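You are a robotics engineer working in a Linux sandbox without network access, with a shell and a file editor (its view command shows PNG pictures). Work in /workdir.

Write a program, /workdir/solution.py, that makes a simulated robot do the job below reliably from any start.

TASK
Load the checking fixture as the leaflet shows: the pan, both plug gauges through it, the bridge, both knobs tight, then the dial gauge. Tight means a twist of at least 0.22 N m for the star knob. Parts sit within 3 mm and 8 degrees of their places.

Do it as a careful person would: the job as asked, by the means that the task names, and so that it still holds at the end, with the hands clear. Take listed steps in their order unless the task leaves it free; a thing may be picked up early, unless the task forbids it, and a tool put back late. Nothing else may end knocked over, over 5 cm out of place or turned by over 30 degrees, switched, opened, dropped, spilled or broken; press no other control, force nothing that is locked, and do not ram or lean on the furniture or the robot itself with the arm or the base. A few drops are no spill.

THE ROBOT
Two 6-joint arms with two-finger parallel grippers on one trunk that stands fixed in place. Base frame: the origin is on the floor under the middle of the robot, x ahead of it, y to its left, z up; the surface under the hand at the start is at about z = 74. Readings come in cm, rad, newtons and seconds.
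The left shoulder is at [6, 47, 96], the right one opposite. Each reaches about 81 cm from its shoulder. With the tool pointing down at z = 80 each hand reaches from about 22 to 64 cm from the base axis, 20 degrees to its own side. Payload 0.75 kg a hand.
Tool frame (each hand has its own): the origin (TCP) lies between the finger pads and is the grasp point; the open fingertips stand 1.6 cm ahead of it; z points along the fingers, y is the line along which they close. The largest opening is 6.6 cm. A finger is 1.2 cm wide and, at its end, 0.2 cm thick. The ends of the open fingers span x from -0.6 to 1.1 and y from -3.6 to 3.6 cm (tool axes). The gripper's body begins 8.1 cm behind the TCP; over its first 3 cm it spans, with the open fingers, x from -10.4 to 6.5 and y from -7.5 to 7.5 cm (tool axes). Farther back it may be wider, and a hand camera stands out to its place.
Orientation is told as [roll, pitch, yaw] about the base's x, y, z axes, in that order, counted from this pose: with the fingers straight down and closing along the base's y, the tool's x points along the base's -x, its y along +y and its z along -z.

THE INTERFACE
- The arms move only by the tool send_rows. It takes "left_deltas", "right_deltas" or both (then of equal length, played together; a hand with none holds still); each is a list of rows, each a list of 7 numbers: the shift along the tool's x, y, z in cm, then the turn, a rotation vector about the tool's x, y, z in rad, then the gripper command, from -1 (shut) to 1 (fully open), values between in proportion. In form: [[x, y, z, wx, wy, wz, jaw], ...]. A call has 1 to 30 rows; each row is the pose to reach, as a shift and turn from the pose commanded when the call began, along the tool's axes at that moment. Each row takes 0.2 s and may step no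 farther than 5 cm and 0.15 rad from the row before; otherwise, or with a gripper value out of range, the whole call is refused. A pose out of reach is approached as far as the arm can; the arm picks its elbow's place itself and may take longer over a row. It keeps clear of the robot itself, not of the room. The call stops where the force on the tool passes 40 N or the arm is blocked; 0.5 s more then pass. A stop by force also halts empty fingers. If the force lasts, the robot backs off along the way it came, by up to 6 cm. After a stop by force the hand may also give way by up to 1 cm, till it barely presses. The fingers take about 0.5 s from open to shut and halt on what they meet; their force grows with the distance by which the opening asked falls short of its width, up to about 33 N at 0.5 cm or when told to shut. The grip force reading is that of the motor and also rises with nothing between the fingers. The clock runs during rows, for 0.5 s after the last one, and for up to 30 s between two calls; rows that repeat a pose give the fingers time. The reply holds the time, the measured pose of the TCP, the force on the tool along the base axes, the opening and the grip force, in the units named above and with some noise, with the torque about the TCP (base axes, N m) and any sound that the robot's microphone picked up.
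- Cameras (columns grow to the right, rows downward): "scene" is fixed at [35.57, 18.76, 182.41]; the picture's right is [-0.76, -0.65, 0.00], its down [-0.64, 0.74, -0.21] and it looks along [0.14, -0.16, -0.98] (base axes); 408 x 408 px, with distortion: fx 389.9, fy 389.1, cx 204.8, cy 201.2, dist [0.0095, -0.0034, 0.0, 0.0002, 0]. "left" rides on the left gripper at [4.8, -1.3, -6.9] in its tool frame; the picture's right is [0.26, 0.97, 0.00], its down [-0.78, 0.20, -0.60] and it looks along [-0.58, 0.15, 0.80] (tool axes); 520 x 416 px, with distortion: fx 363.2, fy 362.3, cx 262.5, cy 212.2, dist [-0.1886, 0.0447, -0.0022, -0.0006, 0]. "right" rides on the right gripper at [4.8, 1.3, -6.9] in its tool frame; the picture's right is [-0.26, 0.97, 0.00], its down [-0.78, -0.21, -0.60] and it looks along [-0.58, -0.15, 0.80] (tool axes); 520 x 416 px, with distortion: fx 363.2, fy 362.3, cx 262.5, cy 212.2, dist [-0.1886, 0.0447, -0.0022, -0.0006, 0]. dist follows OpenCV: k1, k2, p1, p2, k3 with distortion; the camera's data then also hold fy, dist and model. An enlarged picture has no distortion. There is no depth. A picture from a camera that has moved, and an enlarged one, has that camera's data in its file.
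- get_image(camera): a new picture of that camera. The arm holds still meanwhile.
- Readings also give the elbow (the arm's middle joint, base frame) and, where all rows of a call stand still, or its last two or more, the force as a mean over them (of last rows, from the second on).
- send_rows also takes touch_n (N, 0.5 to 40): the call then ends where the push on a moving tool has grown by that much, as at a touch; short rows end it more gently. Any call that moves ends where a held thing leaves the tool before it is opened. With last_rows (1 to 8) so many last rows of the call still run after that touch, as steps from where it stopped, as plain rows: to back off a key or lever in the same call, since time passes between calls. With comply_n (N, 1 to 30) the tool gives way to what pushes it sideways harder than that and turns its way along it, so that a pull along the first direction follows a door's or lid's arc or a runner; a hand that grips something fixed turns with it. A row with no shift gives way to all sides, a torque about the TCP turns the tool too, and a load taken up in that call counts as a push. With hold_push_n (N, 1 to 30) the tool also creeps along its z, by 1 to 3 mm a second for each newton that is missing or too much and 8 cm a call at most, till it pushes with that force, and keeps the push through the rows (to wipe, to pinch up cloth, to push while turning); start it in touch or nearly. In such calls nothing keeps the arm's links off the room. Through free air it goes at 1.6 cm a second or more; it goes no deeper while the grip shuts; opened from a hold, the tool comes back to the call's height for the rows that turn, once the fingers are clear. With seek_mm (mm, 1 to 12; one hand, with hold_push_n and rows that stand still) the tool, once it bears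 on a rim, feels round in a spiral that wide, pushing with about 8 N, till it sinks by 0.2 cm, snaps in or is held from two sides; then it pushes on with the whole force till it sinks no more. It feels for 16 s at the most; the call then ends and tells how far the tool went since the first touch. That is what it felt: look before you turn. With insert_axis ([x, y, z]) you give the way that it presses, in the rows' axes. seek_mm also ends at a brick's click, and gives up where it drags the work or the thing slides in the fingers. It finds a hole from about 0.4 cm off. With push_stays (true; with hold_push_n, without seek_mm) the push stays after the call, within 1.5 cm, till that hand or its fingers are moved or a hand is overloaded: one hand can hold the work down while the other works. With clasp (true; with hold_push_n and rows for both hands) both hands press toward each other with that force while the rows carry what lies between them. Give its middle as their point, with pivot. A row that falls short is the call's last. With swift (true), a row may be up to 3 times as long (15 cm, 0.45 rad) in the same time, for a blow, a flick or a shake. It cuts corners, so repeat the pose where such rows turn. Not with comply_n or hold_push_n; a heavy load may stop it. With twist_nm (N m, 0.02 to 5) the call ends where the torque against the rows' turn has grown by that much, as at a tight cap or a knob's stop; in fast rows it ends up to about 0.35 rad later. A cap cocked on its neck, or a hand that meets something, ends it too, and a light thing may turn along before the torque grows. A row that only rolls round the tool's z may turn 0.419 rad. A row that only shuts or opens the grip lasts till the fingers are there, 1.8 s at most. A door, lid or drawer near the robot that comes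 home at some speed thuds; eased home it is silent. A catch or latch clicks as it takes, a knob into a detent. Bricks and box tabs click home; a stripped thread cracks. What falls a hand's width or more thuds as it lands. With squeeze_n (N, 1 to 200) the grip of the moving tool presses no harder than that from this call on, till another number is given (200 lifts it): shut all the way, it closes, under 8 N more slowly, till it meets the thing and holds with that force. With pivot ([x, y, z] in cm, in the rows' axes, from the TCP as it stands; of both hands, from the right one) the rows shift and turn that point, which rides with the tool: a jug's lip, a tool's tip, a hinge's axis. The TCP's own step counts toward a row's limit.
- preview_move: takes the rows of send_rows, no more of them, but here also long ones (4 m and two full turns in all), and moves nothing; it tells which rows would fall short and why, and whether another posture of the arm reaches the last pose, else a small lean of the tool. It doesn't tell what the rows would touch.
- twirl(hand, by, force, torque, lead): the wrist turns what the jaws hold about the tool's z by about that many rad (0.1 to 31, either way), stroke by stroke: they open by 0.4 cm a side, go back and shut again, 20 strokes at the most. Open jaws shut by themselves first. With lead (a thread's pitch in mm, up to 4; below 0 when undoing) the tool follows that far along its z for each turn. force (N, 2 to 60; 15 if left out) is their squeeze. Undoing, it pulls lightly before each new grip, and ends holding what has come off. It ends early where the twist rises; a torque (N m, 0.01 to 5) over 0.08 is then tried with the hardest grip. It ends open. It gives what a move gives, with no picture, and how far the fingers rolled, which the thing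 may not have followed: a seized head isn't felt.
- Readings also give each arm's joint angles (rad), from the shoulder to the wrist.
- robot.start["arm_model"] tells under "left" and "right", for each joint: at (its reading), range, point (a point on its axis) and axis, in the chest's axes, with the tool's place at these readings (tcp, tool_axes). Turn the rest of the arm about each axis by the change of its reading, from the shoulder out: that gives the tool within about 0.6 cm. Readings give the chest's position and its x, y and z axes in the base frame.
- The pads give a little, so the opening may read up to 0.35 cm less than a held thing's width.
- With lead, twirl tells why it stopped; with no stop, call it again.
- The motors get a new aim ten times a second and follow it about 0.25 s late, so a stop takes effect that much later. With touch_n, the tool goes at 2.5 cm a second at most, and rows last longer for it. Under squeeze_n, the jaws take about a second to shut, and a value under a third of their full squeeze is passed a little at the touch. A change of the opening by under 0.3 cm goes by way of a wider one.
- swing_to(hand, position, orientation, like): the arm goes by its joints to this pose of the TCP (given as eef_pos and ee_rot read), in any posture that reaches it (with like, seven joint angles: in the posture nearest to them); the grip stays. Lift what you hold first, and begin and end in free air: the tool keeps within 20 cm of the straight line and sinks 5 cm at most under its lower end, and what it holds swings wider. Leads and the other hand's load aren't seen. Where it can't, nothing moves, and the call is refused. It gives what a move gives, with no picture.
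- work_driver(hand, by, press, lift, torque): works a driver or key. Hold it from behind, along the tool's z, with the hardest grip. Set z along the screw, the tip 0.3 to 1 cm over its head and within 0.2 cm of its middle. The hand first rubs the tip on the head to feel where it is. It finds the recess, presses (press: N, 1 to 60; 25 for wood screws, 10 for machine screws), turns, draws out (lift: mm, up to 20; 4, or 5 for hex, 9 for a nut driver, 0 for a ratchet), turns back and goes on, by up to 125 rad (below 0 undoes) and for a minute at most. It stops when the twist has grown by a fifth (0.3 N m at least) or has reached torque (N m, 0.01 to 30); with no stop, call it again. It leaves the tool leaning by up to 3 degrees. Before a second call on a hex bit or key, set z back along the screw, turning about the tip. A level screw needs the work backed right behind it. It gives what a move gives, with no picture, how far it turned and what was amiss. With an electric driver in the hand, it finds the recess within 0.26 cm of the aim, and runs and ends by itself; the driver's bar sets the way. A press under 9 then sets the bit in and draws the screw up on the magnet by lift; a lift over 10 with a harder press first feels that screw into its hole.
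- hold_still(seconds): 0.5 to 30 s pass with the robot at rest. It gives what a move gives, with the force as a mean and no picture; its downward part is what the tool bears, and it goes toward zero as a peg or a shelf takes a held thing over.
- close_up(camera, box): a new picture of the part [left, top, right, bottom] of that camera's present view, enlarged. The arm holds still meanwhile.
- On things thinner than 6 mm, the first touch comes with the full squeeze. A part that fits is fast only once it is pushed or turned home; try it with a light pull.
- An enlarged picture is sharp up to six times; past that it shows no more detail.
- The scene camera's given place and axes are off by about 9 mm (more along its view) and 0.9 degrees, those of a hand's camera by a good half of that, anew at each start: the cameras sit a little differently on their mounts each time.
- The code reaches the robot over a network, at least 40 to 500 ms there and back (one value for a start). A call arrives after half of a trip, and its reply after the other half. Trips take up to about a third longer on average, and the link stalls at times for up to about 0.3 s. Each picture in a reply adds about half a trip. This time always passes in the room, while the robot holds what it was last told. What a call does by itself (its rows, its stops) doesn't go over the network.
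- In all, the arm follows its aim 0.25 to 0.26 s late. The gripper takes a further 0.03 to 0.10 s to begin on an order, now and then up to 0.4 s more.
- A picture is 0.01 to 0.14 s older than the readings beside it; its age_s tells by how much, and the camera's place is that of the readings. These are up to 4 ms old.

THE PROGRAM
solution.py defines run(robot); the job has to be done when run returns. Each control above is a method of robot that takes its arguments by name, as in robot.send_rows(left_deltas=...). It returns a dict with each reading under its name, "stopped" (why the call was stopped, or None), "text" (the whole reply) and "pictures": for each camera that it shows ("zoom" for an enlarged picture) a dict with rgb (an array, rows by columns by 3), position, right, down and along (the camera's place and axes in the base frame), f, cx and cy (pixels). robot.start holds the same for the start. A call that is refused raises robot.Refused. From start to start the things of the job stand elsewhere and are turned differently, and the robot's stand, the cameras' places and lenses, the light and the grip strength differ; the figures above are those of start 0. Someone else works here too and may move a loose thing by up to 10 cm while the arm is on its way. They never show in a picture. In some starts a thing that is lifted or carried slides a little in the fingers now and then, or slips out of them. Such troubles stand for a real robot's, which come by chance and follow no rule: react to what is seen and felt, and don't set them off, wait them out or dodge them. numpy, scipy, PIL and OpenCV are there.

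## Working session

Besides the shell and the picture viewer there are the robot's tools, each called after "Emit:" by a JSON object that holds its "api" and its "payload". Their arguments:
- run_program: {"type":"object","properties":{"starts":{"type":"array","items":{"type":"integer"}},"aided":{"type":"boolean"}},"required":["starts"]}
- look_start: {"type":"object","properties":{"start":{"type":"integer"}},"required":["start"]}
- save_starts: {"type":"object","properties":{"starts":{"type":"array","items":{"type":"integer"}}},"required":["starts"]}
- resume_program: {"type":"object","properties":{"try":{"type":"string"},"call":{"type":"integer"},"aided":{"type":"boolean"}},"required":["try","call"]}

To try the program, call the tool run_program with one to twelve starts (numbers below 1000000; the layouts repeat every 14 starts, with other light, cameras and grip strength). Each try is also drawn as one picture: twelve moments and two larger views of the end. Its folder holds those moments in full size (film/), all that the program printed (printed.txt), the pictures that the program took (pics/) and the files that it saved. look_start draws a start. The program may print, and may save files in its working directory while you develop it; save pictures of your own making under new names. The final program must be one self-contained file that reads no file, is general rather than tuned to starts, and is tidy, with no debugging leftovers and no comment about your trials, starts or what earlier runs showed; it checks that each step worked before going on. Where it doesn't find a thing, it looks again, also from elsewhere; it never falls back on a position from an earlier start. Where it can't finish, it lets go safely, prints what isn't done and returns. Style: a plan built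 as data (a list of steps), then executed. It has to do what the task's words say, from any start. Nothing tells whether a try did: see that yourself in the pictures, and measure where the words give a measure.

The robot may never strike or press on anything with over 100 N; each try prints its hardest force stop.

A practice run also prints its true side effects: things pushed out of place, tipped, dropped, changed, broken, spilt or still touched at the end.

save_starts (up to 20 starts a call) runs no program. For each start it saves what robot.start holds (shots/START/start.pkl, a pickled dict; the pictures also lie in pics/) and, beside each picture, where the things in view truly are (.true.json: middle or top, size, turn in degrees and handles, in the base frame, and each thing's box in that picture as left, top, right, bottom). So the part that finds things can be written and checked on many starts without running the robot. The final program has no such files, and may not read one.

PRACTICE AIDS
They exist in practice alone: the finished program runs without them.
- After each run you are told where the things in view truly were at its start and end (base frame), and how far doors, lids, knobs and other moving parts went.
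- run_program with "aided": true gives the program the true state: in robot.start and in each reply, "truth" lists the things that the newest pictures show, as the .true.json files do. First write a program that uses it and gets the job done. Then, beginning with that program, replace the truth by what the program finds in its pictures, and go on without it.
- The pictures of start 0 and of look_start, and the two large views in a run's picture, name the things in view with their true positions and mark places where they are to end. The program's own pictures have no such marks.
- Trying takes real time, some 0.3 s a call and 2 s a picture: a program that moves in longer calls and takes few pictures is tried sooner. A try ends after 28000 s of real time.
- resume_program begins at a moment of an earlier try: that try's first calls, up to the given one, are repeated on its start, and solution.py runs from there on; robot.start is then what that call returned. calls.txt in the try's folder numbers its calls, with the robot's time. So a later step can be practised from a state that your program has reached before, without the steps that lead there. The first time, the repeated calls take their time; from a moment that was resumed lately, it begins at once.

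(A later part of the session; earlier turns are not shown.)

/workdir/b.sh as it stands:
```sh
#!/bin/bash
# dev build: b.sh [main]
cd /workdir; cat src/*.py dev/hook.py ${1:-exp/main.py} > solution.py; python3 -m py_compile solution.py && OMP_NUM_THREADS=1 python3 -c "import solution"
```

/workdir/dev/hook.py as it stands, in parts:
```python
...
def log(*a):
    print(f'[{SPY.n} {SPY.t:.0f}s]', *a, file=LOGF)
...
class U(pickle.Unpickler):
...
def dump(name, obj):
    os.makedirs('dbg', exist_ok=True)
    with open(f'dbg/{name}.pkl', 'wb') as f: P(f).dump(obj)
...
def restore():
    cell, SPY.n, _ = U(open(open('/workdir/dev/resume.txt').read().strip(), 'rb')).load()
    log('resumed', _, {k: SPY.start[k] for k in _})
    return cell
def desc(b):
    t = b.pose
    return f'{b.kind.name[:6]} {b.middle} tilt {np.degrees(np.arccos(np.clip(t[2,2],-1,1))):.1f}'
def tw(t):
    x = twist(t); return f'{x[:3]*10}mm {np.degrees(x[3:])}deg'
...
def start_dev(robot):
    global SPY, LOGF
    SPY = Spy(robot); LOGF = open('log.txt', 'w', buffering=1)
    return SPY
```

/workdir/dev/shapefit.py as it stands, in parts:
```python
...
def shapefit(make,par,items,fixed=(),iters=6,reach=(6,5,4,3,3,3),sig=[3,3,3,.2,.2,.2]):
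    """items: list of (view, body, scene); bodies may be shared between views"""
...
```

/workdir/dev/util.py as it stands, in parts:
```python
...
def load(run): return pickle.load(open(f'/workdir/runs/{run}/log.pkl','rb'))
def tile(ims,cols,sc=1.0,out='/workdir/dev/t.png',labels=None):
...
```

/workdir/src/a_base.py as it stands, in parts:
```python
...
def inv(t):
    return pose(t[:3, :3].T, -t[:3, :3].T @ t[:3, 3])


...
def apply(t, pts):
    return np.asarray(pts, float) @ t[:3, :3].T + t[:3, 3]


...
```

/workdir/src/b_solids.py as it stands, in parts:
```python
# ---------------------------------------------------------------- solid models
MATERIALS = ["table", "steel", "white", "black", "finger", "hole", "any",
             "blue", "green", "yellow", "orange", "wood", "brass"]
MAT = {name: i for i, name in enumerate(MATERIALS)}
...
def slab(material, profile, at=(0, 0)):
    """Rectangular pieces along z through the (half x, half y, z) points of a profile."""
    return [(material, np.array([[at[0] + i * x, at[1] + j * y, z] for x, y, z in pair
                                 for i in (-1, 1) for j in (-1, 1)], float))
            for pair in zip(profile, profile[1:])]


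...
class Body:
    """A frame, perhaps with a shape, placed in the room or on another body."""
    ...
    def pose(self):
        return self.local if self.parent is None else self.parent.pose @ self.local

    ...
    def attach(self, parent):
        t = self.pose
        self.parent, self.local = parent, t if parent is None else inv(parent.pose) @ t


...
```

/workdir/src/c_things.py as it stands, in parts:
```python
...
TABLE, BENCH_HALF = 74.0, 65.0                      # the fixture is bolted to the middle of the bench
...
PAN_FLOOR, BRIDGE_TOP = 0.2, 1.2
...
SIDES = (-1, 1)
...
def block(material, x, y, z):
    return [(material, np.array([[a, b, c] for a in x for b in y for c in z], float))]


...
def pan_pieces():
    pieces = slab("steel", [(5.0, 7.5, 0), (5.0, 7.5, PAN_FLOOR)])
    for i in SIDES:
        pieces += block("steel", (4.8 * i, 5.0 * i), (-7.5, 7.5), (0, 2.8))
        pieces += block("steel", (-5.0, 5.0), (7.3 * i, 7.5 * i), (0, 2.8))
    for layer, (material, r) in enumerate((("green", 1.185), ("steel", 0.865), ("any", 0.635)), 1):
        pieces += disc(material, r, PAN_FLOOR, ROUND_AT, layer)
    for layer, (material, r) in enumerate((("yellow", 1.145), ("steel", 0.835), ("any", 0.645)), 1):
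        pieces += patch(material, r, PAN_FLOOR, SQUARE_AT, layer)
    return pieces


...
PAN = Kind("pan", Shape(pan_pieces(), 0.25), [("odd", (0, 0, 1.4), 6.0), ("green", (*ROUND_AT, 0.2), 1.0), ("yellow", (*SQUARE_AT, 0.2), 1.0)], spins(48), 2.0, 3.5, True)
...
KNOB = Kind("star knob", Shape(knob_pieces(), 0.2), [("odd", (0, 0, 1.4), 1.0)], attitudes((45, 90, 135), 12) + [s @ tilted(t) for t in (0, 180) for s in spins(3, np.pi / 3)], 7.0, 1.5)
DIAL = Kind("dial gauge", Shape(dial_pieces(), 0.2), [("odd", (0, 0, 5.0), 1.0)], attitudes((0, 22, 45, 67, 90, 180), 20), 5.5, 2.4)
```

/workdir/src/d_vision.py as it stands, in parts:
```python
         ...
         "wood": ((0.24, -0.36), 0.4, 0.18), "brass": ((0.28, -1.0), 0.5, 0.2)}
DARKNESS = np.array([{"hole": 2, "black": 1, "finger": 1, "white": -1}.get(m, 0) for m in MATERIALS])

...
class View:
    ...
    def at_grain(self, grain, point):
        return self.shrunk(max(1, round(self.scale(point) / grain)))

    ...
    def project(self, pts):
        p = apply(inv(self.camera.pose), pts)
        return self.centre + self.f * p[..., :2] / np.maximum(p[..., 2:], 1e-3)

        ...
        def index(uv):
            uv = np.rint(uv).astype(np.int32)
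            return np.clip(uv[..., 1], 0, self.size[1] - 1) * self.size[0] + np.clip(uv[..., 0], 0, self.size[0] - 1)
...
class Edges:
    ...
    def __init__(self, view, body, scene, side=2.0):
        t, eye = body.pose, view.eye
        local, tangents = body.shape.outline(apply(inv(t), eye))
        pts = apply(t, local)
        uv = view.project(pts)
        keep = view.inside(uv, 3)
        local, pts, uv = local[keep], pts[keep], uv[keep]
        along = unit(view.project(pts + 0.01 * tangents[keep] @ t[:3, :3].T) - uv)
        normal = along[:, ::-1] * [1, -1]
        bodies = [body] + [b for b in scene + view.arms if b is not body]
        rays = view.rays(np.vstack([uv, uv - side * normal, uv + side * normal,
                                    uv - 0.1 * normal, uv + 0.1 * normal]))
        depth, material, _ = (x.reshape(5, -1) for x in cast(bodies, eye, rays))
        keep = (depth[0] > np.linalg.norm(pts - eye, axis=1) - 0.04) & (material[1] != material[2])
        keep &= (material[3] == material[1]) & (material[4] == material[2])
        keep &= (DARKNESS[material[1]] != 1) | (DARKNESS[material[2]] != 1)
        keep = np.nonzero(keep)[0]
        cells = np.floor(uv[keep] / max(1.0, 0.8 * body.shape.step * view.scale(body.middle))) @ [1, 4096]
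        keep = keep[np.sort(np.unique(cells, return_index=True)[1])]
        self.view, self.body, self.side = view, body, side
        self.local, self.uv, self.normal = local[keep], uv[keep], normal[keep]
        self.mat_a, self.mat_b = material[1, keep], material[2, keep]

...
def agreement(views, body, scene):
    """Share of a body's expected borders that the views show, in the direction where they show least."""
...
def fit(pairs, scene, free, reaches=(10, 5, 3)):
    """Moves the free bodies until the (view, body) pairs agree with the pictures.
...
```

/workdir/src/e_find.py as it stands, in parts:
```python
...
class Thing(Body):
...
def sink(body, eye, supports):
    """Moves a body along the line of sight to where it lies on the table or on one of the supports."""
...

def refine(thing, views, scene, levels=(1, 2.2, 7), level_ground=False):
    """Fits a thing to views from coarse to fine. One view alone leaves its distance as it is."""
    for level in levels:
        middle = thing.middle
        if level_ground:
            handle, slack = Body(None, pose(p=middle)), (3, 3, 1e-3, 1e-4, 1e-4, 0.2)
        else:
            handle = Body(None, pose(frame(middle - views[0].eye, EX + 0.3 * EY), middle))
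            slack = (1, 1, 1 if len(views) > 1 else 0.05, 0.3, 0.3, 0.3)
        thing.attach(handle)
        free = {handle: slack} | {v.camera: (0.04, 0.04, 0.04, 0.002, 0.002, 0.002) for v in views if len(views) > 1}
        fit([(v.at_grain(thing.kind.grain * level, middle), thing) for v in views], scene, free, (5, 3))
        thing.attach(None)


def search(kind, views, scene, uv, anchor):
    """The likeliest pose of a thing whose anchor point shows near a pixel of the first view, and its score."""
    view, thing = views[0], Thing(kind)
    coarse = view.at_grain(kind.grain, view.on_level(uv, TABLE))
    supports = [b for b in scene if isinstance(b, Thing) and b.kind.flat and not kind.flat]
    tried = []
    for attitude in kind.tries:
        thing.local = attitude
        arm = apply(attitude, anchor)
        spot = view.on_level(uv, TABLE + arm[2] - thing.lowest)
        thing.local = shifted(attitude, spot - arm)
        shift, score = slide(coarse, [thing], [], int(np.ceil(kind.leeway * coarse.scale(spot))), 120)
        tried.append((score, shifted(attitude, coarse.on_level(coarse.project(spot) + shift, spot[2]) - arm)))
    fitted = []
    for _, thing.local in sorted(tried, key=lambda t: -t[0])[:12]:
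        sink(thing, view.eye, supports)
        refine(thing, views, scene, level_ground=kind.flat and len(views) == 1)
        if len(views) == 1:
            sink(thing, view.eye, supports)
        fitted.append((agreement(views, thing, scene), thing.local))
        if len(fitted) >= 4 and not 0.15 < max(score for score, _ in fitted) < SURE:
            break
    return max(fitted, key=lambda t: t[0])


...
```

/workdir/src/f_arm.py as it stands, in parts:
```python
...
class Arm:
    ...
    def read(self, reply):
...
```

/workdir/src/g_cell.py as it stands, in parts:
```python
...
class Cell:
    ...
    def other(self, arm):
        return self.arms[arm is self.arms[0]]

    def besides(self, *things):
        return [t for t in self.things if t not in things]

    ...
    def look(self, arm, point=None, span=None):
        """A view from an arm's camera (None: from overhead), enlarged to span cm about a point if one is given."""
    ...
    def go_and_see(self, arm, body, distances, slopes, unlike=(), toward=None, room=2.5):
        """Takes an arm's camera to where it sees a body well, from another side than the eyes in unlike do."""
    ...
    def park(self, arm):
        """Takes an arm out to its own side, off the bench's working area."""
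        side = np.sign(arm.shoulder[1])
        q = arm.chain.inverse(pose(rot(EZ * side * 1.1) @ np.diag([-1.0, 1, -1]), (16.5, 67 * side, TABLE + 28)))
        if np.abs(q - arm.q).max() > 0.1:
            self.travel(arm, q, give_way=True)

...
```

```bash
cd /workdir && ls runs/009_start18/dbg runs/009_start20/dbg && cat dev/st.py && cd dev && python3 st.py 2 0.85 $(ls ../runs/009_start18/dbg/*.jpg | head -4) $(ls ../runs/009_start20/dbg/*.jpg | head -2)
```

```text
runs/009_start18/dbg:
0081_inspect.jpg
0092_inspect.jpg
0110_gauge.jpg
0116_gauge.jpg
0132_gauge.jpg
0150_gauge.jpg
0172_inspect.jpg
0187_gauge.jpg
0192_gauge.jpg
0215_inspect.jpg
0233_gauge.jpg
0239_gauge.jpg
0258_gauge.jpg
0283_inspect.jpg
0299_gauge.jpg
0305_gauge.jpg
0323_gauge.jpg
ck_0073.pkl
ck_0166.pkl
ck_0209.pkl
ck_0276.pkl

runs/009_start20/dbg:
0081_inspect.jpg
0100_gauge.jpg
ck_0071.pkl
import sys,cv2,numpy as np
# st.py cols scale files...
cols=int(sys.argv[1]); sc=float(sys.argv[2]); ims=[cv2.imread(f) for f in sys.argv[3:]]
h=max(i.shape[0] for i in ims); w=max(i.shape[1] for i in ims); rows=-(-len(ims)//cols)
M=np.zeros((rows*h,cols*w,3),np.uint8)
for k,(i,f) in enumerate(zip(ims,sys.argv[3:])):
    cv2.putText(i,f.replace('dbg/','').replace('start','')[-28:-4],(4,18),0,.6,(0,255,255),1,cv2.LINE_AA)
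    M[k//cols*h:k//cols*h+i.shape[0],k%cols*w:k%cols*w+i.shape[1]]=i
cv2.imwrite('/workdir/dev/t.png',cv2.resize(M,None,fx=sc,fy=sc,interpolation=cv2.INTER_AREA))
```

View /workdir/dev/t.png

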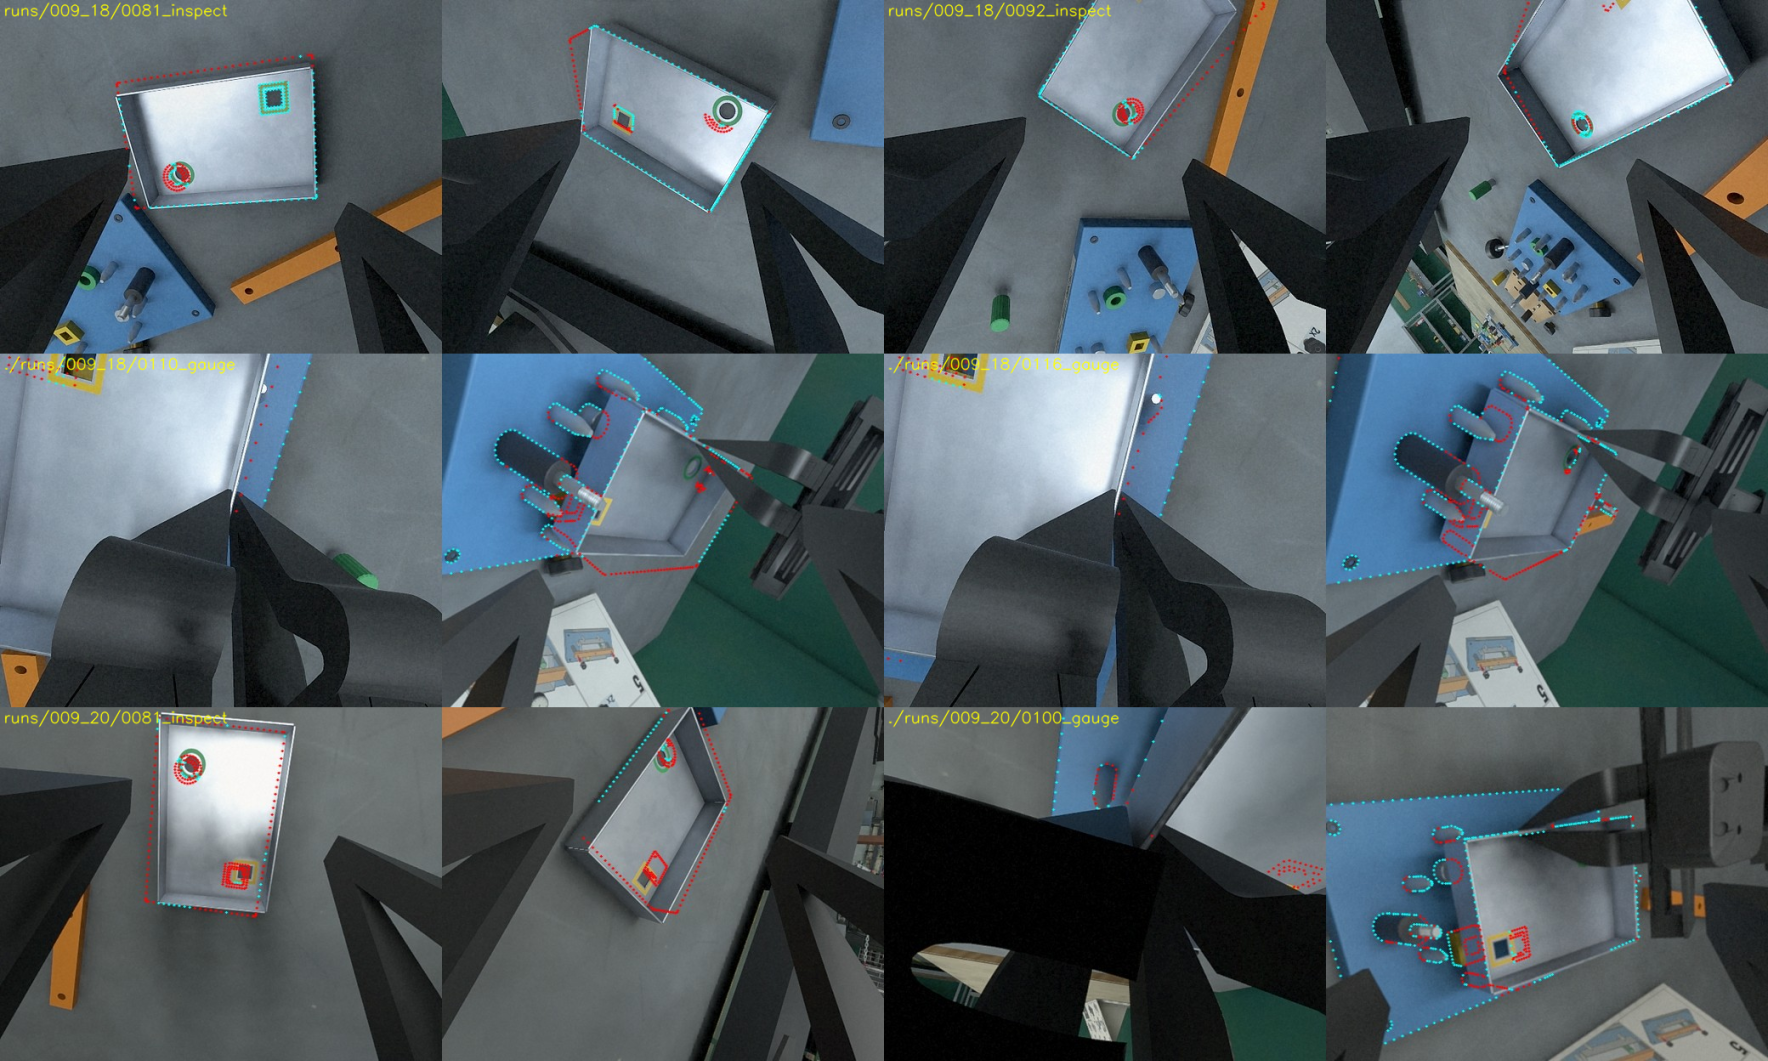

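```bash
cd /workdir && cat dev/shapefit.py dev/util.py && cat > exp/m3.py <<'E'
def run(robot):
    spy=start_dev(robot)
    try:
        c=restore(); out=[]
        for part in [t for t in c.things if t.kind in (PAN,KNOB,DIAL)]:
            arm=min(c.arms,key=lambda a: np.linalg.norm(a.shoulder-part.middle)); views=[]; size=part.shape.radius
            c.park(c.other(arm))
            for _ in range(4 if part.kind is PAN else 2):
                if c.go_and_see(arm, part, 0.6 * size + np.array([18, 24]), (30, 40, 55, 70, 85), [v.eye for v in views]):
                    views.append(c.look(arm, part.middle, 2 * size + 5))
            out.append((part,views)); log(desc(part),len(views))
        dump('views',(c,out))
    except Exception:
        log(traceback.format_exc())
E
./b.sh exp/m3.py && echo /workdir/runs/009_start18/dbg/ck_0073.pkl > dev/resume.txt
```

```text
import sys; sys.path.insert(0,'/workdir/dev')
from util import *
for f in sorted(glob.glob('/workdir/src/*.py')): exec(compile(open(f).read(),f,'exec'))
exec(open('/workdir/exp/lib0.py').read())
from scipy.spatial import cKDTree
def mkview(p): return View(p['rgb'],p['f'],(p['cx']-.5,p['cy']-.5),Body(None,cam_pose(p)))
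def overlay(view,bodies,scene,sc=2,allpts=False):
    im=cv2.resize(bright(view.rgb,.75),None,fx=sc,fy=sc,interpolation=cv2.INTER_CUBIC)
    for b in bodies:
        e=Edges(view,b,scene)
        if not len(e.uv): continue
        e.search(4); w=e.match(2.0)[2]
        for p,k in zip(e.uv,w):
            cv2.circle(im,tuple(np.round(((p+.5)*sc-.5)*16).astype(int)),16,(0,255,255) if k>.3 else (255,0,0),-1,cv2.LINE_AA,4)
    return im
def nudge(view,body,scene,reach,by):
    s=view.shrunk(by); d,sc=slide(s,[body],scene,reach)
    c=apply(body.pose,body.shape.centre); uv=s.project(c)
    c2=s.eye+s.rays(uv+d)*np.linalg.norm(c-s.eye); body.local=shifted(body.local,c2-c); return sc
def shapefit(make,par,items,fixed=(),iters=6,reach=(6,5,4,3,3,3),sig=[3,3,3,.2,.2,.2]):
    """items: list of (view, body, scene); bodies may be shared between views"""
    names=[k for k in par if k not in fixed]; bodies=list({id(b):b for _,b,_ in items}.values())
    for it in range(iters):
        S=make(par); Sd=[make({**par,k:par[k]+1e-5}) for k in names]
        n=len(names); H=np.zeros((n+6*len(bodies),)*2); g_=np.zeros(len(H)); res=[]
        for b in bodies: b.shape=S
        for v,b,scene in items:
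            e=Edges(v,b,scene)
            if len(e.uv)<5: continue
            rc=reach[min(it,len(reach)-1)]
            e.search(rc); pts,off,w=e.match(rc*.5); t=b.pose; eye=apply(inv(t),v.eye)
            base=S.outline(eye)[0]; idx=cKDTree(base).query(e.local)[1]
            cam=v.camera.pose; p=apply(inv(cam),pts)
            g=np.column_stack([e.normal,-(e.normal*p[:,:2]).sum(1)/p[:,2]]); g=(g*v.f/p[:,2:])@cam[:3,:3].T
            J=np.zeros((len(pts),n+6))
            for j,s in enumerate(Sd):
                o=s.outline(eye)[0]
                q=o[cKDTree(o).query(e.local)[1]] if len(o)!=len(base) else o[idx]
                d=(q-e.local)/1e-5; d[np.abs(d).max(1)>20]=0
                J[:,j]=((d@t[:3,:3].T)*g).sum(1)
            J[:,n:]=np.hstack([g@t[:3,:3],np.cross(pts-t[:3,3],g)@t[:3,:3]])
            k=[id(x) for x in bodies].index(id(b)); ix=np.r_[0:n,n+6*k:n+6*k+6]
            ww=w**1.5/e.noise**2; H[np.ix_(ix,ix)]+=J.T@(J*ww[:,None]); g_[ix]+=J.T@(off*ww); res.append(w.mean())
        P=np.diag(np.r_[np.ones(n)/.1**2,np.tile(1/np.array(sig)**2,len(bodies))])
        st=np.linalg.solve(H+P,g_)
        for k,d in zip(names,st): par[k]+=d
        for k,b in enumerate(bodies):
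            s=st[n+6*k:n+6*k+6]; b.local=b.local@pose(rot(s[3:]),s[:3])
    sd=np.sqrt(np.diag(np.linalg.inv(H+P)))
    print('support',np.round(np.mean(res),3),' '.join(f'{k}={par[k]:.3f}'+(f'(±{s:.2f})' if s>.01 else '') for k,s in zip(names,sd)))
    for b in bodies: b.shape=make(par)
    return par
import pickle, numpy as np, cv2, glob, sys
np.set_printoptions(precision=3,suppress=True,linewidth=170)
def load(run): return pickle.load(open(f'/workdir/runs/{run}/log.pkl','rb'))
def tile(ims,cols,sc=1.0,out='/workdir/dev/t.png',labels=None):
    h=max(i.shape[0] for i in ims); w=max(i.shape[1] for i in ims)
    rows=(len(ims)+cols-1)//cols; H,W=int(h*sc),int(w*sc)
    M=np.zeros((rows*H,cols*W,3),np.uint8)
    for k,i in enumerate(ims):
        if i.ndim==2: i=np.dstack([i]*3)
        i=cv2.resize(np.ascontiguousarray(i).astype(np.uint8),(int(i.shape[1]*sc),int(i.shape[0]*sc)),interpolation=cv2.INTER_CUBIC if sc>1 else cv2.INTER_AREA)
        cv2.putText(i,str(labels[k] if labels else k),(3,14),0,0.45,(255,255,0),1)
        M[(k//cols)*H:(k//cols)*H+i.shape[0],(k%cols)*W:(k%cols)*W+i.shape[1]]=i
    cv2.imwrite(out,M[:,:,::-1])
def bright(i,g=0.6): return (255*(i/255.)**g).astype(np.uint8)
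def gn(f,x,it=5,scale=None,nprior=0):
    x=np.array(x,float)
    for _ in range(it):
        r=f(x)
        if _<3: J=np.column_stack([(f(x+1e-5*e)-r)/1e-5 for e in np.eye(len(x))])
        w=np.ones(len(r))
        if scale and _>0: w[:len(r)-nprior]=1/np.sqrt(1+(r[:len(r)-nprior]/scale)**2)
        x=x-np.linalg.solve(J.T@(J*w[:,None]),J.T@(r*w))
    return x
```

Emit:
{"api": "resume_program", "payload": {"try": "009_start18", "call": 73}}

```text
start 18: the program ran to its end; ended at 220 s after 33 calls; force stops 0; side effects: none; picture: runs/011_start18/film.png
truly, at the start (base frame, cm): cover pan middle [43.9, 24.3, 75.4], turned 67.0 degrees; round plug gauge middle [36.4, 3.1, 76.2], turned -119.0 degrees; square plug gauge middle [44.7, -30.1, 76.2], turned -124.0 degrees; clamp bridge middle [57.9, 28.8, 74.6], turned -84.0 degrees; dial gauge middle [42.1, -14.8, 75.3], turned -35.0 degrees; star knob middle [61.7, -0.4, 75.2], turned -82.0 degrees; star knob middle [62.0, -33.0, 75.0], turned -145.0 degrees
truly, at the end (base frame, cm): cover pan middle [43.9, 24.3, 75.4], turned 67.0 degrees; round plug gauge middle [36.4, 3.1, 76.2], turned -119.0 degrees; square plug gauge middle [44.7, -30.1, 76.2], turned -124.0 degrees; clamp bridge middle [57.9, 28.8, 74.6], turned -84.0 degrees; dial gauge middle [42.1, -14.8, 75.3], turned -35.0 degrees; star knob middle [61.7, -0.4, 75.2], turned -82.0 degrees; star knob middle [62.0, -33.0, 75.0], turned -145.0 degrees
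```

```bash
cd /workdir/dev && export OMP_NUM_THREADS=1 && cat ../runs/011_start18/log.txt | cut -c1-300 && cat > off.py <<'E'
import sys; sys.path.insert(0,'/workdir/dev')
from util import *
import shapefit as _sf
for f in sorted(glob.glob('/workdir/src/*.py'))+['/workdir/dev/hook.py']: exec(compile(open(f).read(),f,'exec'))
_src=open('/workdir/dev/shapefit.py').read()
exec(_src[_src.index('from scipy.spatial import cKD'):].replace('def overlay','def overlay2'))
class _S: n=0; t=0
SPY=_S(); LOGF=sys.stdout
def ld(p): return U(open('/workdir/runs/'+p,'rb')).load()
E
sed -i 's/^import shapefit as _sf$//' off.py
cat > t1.py <<'E'
from off import *
c,out=ld('011_start18/dbg/views.pkl')
p,vs=[o for o in out if o[0].kind is PAN][0]
tile([overlay2(v,[p],c.things) for v in vs],2,.9)
E
python3 t1.py; grep -A8 -i '"cover pan"' ../shots/1/pics/*scene.true.json | head -30 | tr -d ' \n' | cut -c1-400
```

```text
[73 150s] resumed {'time_s': 149.6, 'left_eef_pos': [16.04, 66.68, 101.69], 'right_eef_pos': [40.35, -2.77, 95.68]} {'time_s': 149.6, 'left_eef_pos': [16.05, 66.67, 101.7], 'right_eef_pos': [40.33, -2.78, 95.67]}
[87 184s] pan [46.29 23.46 75.4 ] tilt 0.0 4
[94 201s] star k [64.04 -1.26 75.3 ] tilt 44.7 2
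[100 210s] star k [ 64.35 -33.82  75.  ] tilt 0.3 2
[106 220s] dial g [ 44.4  -15.73  75.33] tilt 66.0 2
{"time_s":0.0,"things":[{"name":"coverpan","centre":[45.4,20.8,75.4],"size":[15.0,10.0,2.8],"yaw":-18.0,"tilt":0,"foot_top_z":[74.0,76.8],"box":[107,243,181,320]},{"name":"roundpluggauge","centre":[40.7,4.5,76.2],"size":[1.8,1.8,4.4],"yaw":-67.0,"tilt":0,"foot_top_z":[74.0,78.4]},{"name":"squarepluggauge","centre":[55.7,-16.0,76.2],"size":[1.7,1.7,4.4],"yaw":92.0,"tilt":0,"foot_top_z":[74.0,78.4],
```

View /workdir/dev/t.png

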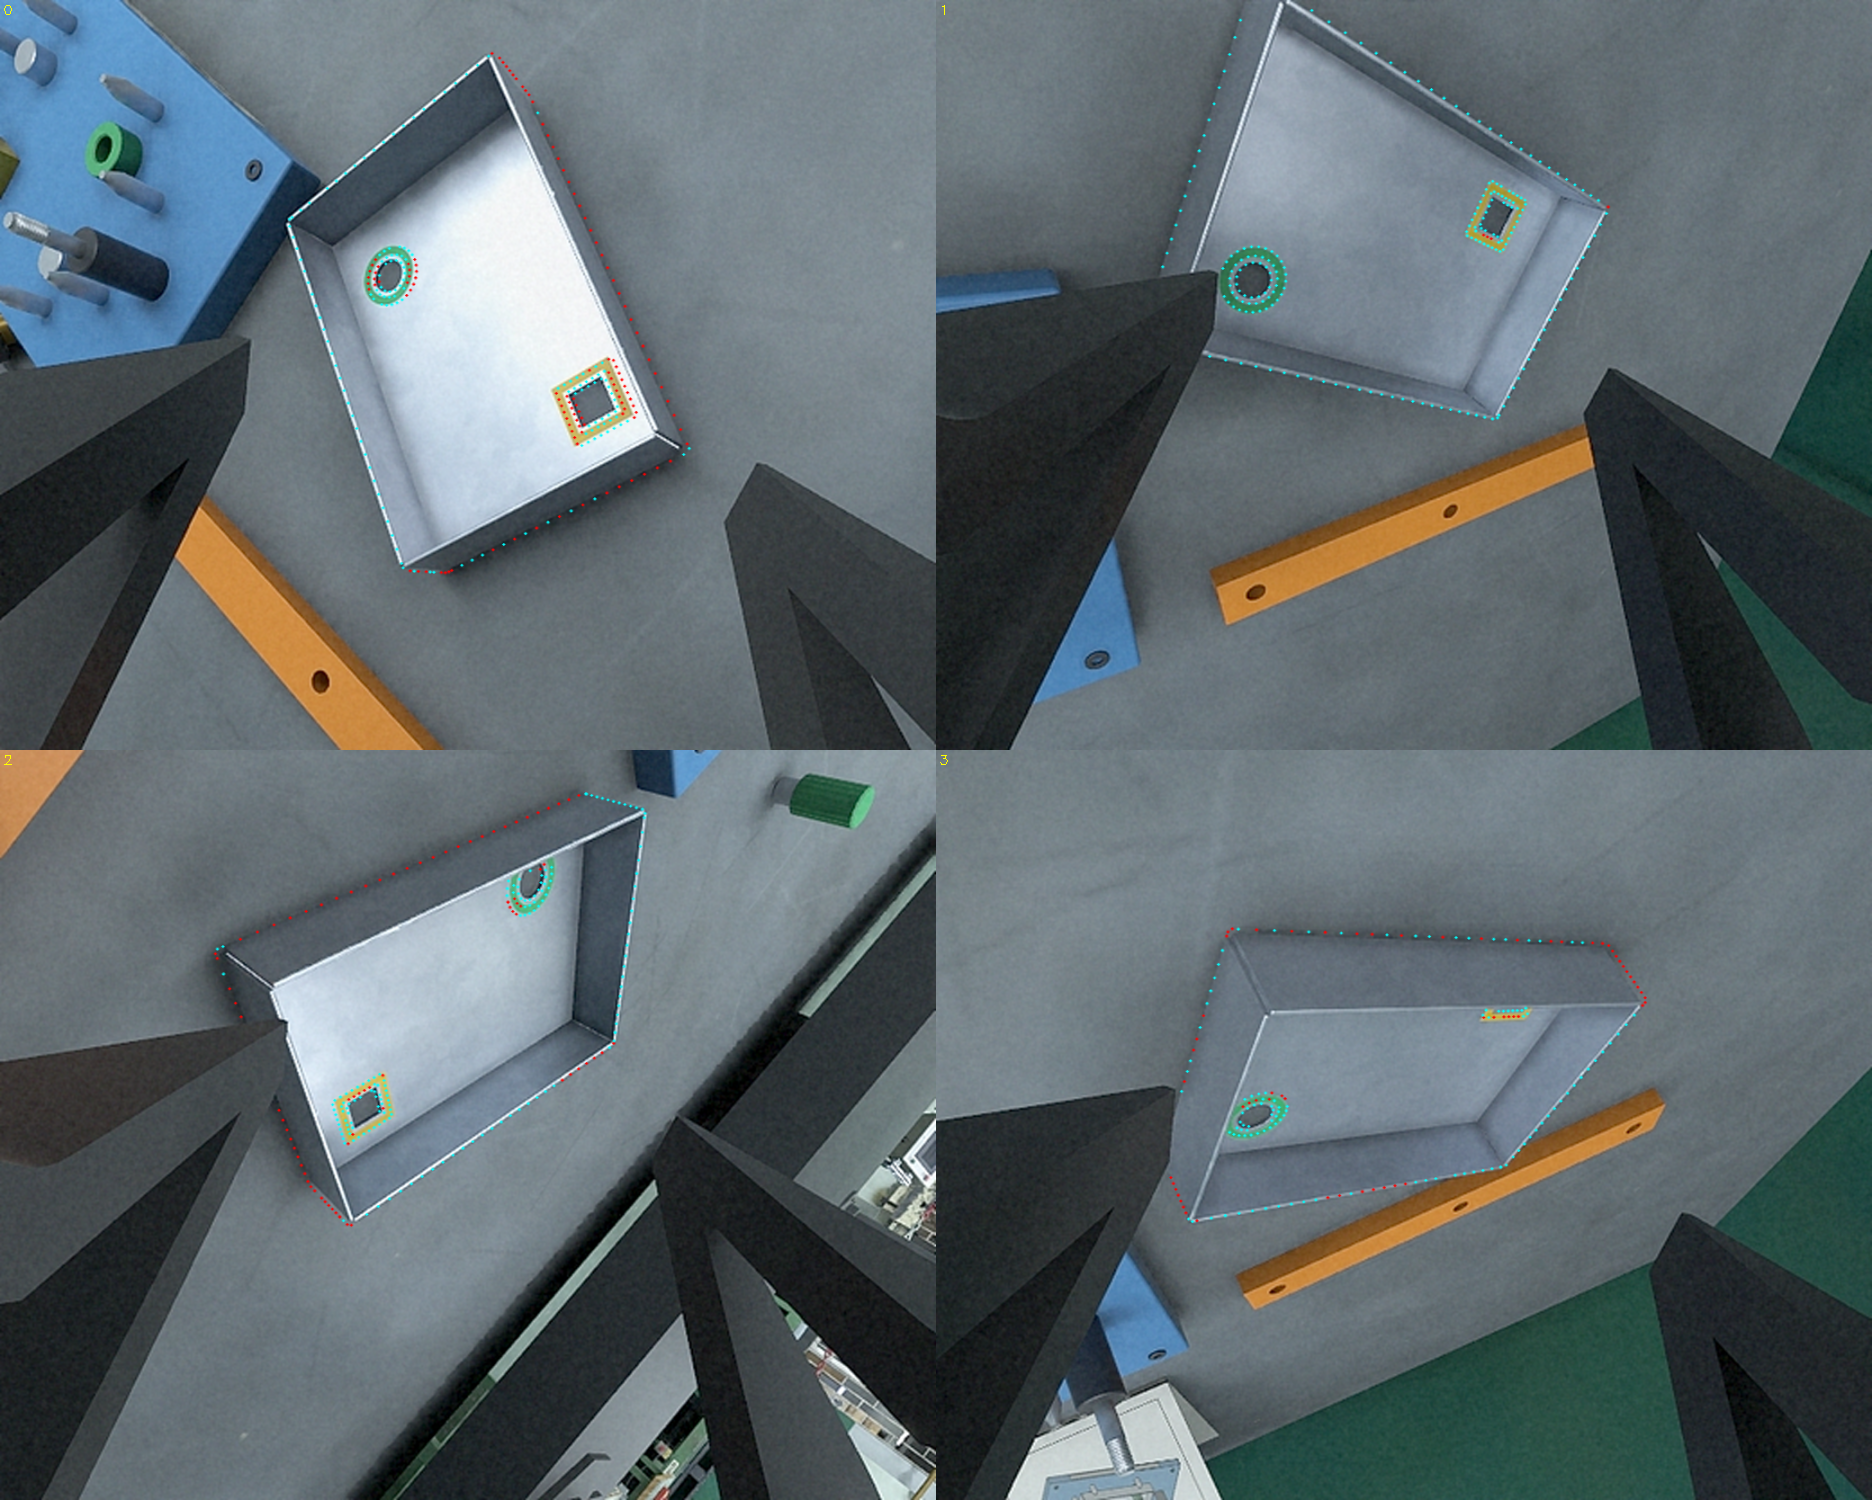

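```bash
cd /workdir && python3 - <<'E'
import re
def sub(f,a,b,n=1):
    s=open(f).read(); assert a in s,(f,a); open(f,'w').write(s.replace(a,b) if n==0 else s.replace(a,b,n))
sub('src/b_solids.py','"table", "steel", "white",','"table", "steel", "rim", "white",')
sub('src/c_things.py','''    pieces = slab("steel", [(5.0, 7.5, 0), (5.0, 7.5, PAN_FLOOR)])
    for i in SIDES:
        pieces += block("steel", (4.8 * i, 5.0 * i), (-7.5, 7.5), (0, 2.8))
        pieces += block("steel", (-5.0, 5.0), (7.3 * i, 7.5 * i), (0, 2.8))
''','''    pieces = slab("steel", [(4.85, 7.35, 0), (4.85, 7.35, PAN_FLOOR)])
    for i in SIDES:
        for x, y in (((4.85 * i, 5.0 * i), (-7.5, 7.5)), ((-5.0, 5.0), (7.35 * i, 7.5 * i))):
            pieces += block("any", x, y, (0, 2.797)) + block("rim", x, y, (2.797, 2.8))
''')
sub('src/d_vision.py','''        keep &= (material[3] == material[1]) & (material[4] == material[2])
''','''        keep &= ((material[3:] == material[1:3]) | (material[3:] == MAT["rim"])).all(0)
''')
sub('src/d_vision.py','"white": -1}','"white": -1, "rim": -1}')
sub('src/e_find.py','''def refine(thing, views, scene, levels=(1, 2.2, 7), level_ground=False):
    """Fits a thing to views from coarse to fine. One view alone leaves its distance as it is."""
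    for level in levels:
        middle = thing.middle
        if level_ground:
            handle, slack = Body(None, pose(p=middle)), (3, 3, 1e-3, 1e-4, 1e-4, 0.2)
''','''def refine(thing, views, scene, levels=(1, 2.2, 7), level_ground=False):
    """Fits a thing to views from coarse to fine and tells how well it then agrees with them.

    One view alone leaves its distance as it is."""
    cameras = {v.camera: v.camera.local for v in views if len(views) > 1}
    for level in levels:
        middle = thing.middle
        if level_ground:
            handle, slack = Body(None, pose(p=middle)), (3, 3, 1e-3, 1e-4, 1e-4, 0.2)
''')
sub('src/e_find.py','''{v.camera: (0.04, 0.04, 0.04, 0.002, 0.002, 0.002) for v in views if len(views) > 1}
        fit([(v.at_grain(thing.kind.grain * level, middle), thing) for v in views], scene, free, (5, 3))
        thing.attach(None)
''','''dict.fromkeys(cameras, (0.03, 0.03, 0.03, 0.001, 0.001, 0.001))
        fit([(v.at_grain(thing.kind.grain * level, middle), thing) for v in views], scene,
            free if level == levels[-1] else {handle: slack}, (5, 3))
        thing.attach(None)
    score = agreement(views, thing, scene)
    for camera, camera.local in cameras.items():
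        pass
    return score
''')
sub('src/e_find.py','''    for camera, camera.local in cameras.items():
        pass
''','''    for camera, local in cameras.items():
        camera.local = local
''')
sub('src/e_find.py','''        refine(thing, views, scene, level_ground=kind.flat and len(views) == 1)
        if len(views) == 1:
            sink(thing, view.eye, supports)
        fitted.append((agreement(views, thing, scene), thing.local))
''','''        score = refine(thing, views, scene, level_ground=kind.flat)
        if len(views) == 1:
            sink(thing, view.eye, supports)
            score = agreement(views, thing, scene)
        fitted.append((score, thing.local))
''')
E
cat > dev/sub.py <<'E'
def sub(f,a,b,n=1):
    f='/workdir/'+f; s=open(f).read(); assert a in s,(f,a); open(f,'w').write(s.replace(a,b) if n==0 else s.replace(a,b,n))
def cut(f,a,b,new):
    f='/workdir/'+f; s=open(f).read(); i=s.index(a); j=s.index(b,i) if b else len(s); open(f,'w').write(s[:i]+new+s[j:])
E
cd dev; export OMP_NUM_THREADS=1; cat > t1.py <<'E'
from off import *
c,out=ld('011_start18/dbg/views.pkl')
p,vs=[o for o in out if o[0].kind is PAN][0]
p0=p.local
print(refine(p,vs,c.things,level_ground=True),desc(p)); ref=p.local
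print(refine(p,vs,c.things,levels=(7,)),tw(inv(ref)@p.local))
import itertools
for pair in itertools.combinations(vs,2):
    p.local=p0; s=refine(p,list(pair),c.things,level_ground=True); print(f'{s:.2f}',tw(inv(ref)@p.local),end=' | ')
    p.local=p0; s=refine(p,list(pair),c.things); print(f'{s:.2f}',tw(inv(ref)@p.local))
p.local=ref
ims=[overlay2(v,[p],c.things,1) for v in vs[:2]]
for p,vs in out:
    if p.kind is PAN: continue
    s=refine(p,vs,c.things); print(desc(p),s,p.lowest-TABLE)
    a=p.kind.cues[0][1]
    for o in (vs,vs[::-1]):
        s,t=search(p.kind,o,c.besides(p),o[0].project(apply(p.pose,a)),a); print('   ',desc(Thing(p.kind,t)),s)
    ims+=[overlay2(v,[p],c.things,1) for v in vs]
tile(ims,4,.9)
E
python3 t1.py
```

```text
0.6435918084528036 pan [46.32 23.35 75.4 ] tilt 0.0
0.6513709230009613 [-0.11 -0.25 -0.03]mm [-0.23  0.11 -0.  ]deg
0.67 [-0.18 -0.18  0.  ]mm [ 0.   -0.    0.02]deg | 0.68 [-0.1  -0.45 -0.27]mm [-0.27  0.02  0.04]deg
0.64 [-0.08  0.3   0.  ]mm [ 0.    0.   -0.02]deg | 0.65 [-0.17  0.32 -0.31]mm [ 0.    0.12 -0.01]deg
0.59 [-0.46  0.05  0.  ]mm [ 0.   -0.   -0.03]deg | 0.60 [-0.55 -0.24 -0.02]mm [-0.22  0.12  0.01]deg
0.64 [ 0.34 -0.1   0.  ]mm [ 0.   -0.    0.04]deg | 0.66 [ 0.2  -0.3  -0.19]mm [-0.22  0.09  0.  ]deg
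0.61 [ 0.15 -0.35  0.  ]mm [ 0.   -0.    0.03]deg | 0.63 [-0.11 -0.93 -0.27]mm [-0.47  0.01  0.1 ]deg
0.58 [0.34 0.23 0.  ]mm [ 0.   -0.   -0.06]deg | 0.58 [-0.04 -0.07  0.29]mm [-0.19  0.14 -0.08]deg
star k [64.06 -1.33 75.2 ] tilt 45.0 0.5449589675932377 -0.09837536571576777
    star k [64.06 -1.33 75.2 ] tilt 45.1 0.5510158319388092
    star k [64.06 -1.33 75.21] tilt 45.1 0.5475654029681112
star k [ 64.18 -33.94  74.81] tilt 0.7 0.5460994219875817 -0.19484095741600527
    star k [ 64.18 -33.94  74.81] tilt 0.6 0.5464537469664658
    star k [ 64.17 -33.94  74.81] tilt 0.6 0.5477709954302541
dial g [ 44.36 -15.65  75.32] tilt 66.4 0.628672519384105 0.00498903049877697
    dial g [ 44.36 -15.65  75.33] tilt 66.3 0.6227623959629086
    dial g [ 44.36 -15.65  75.33] tilt 66.4 0.6154694693644236
```

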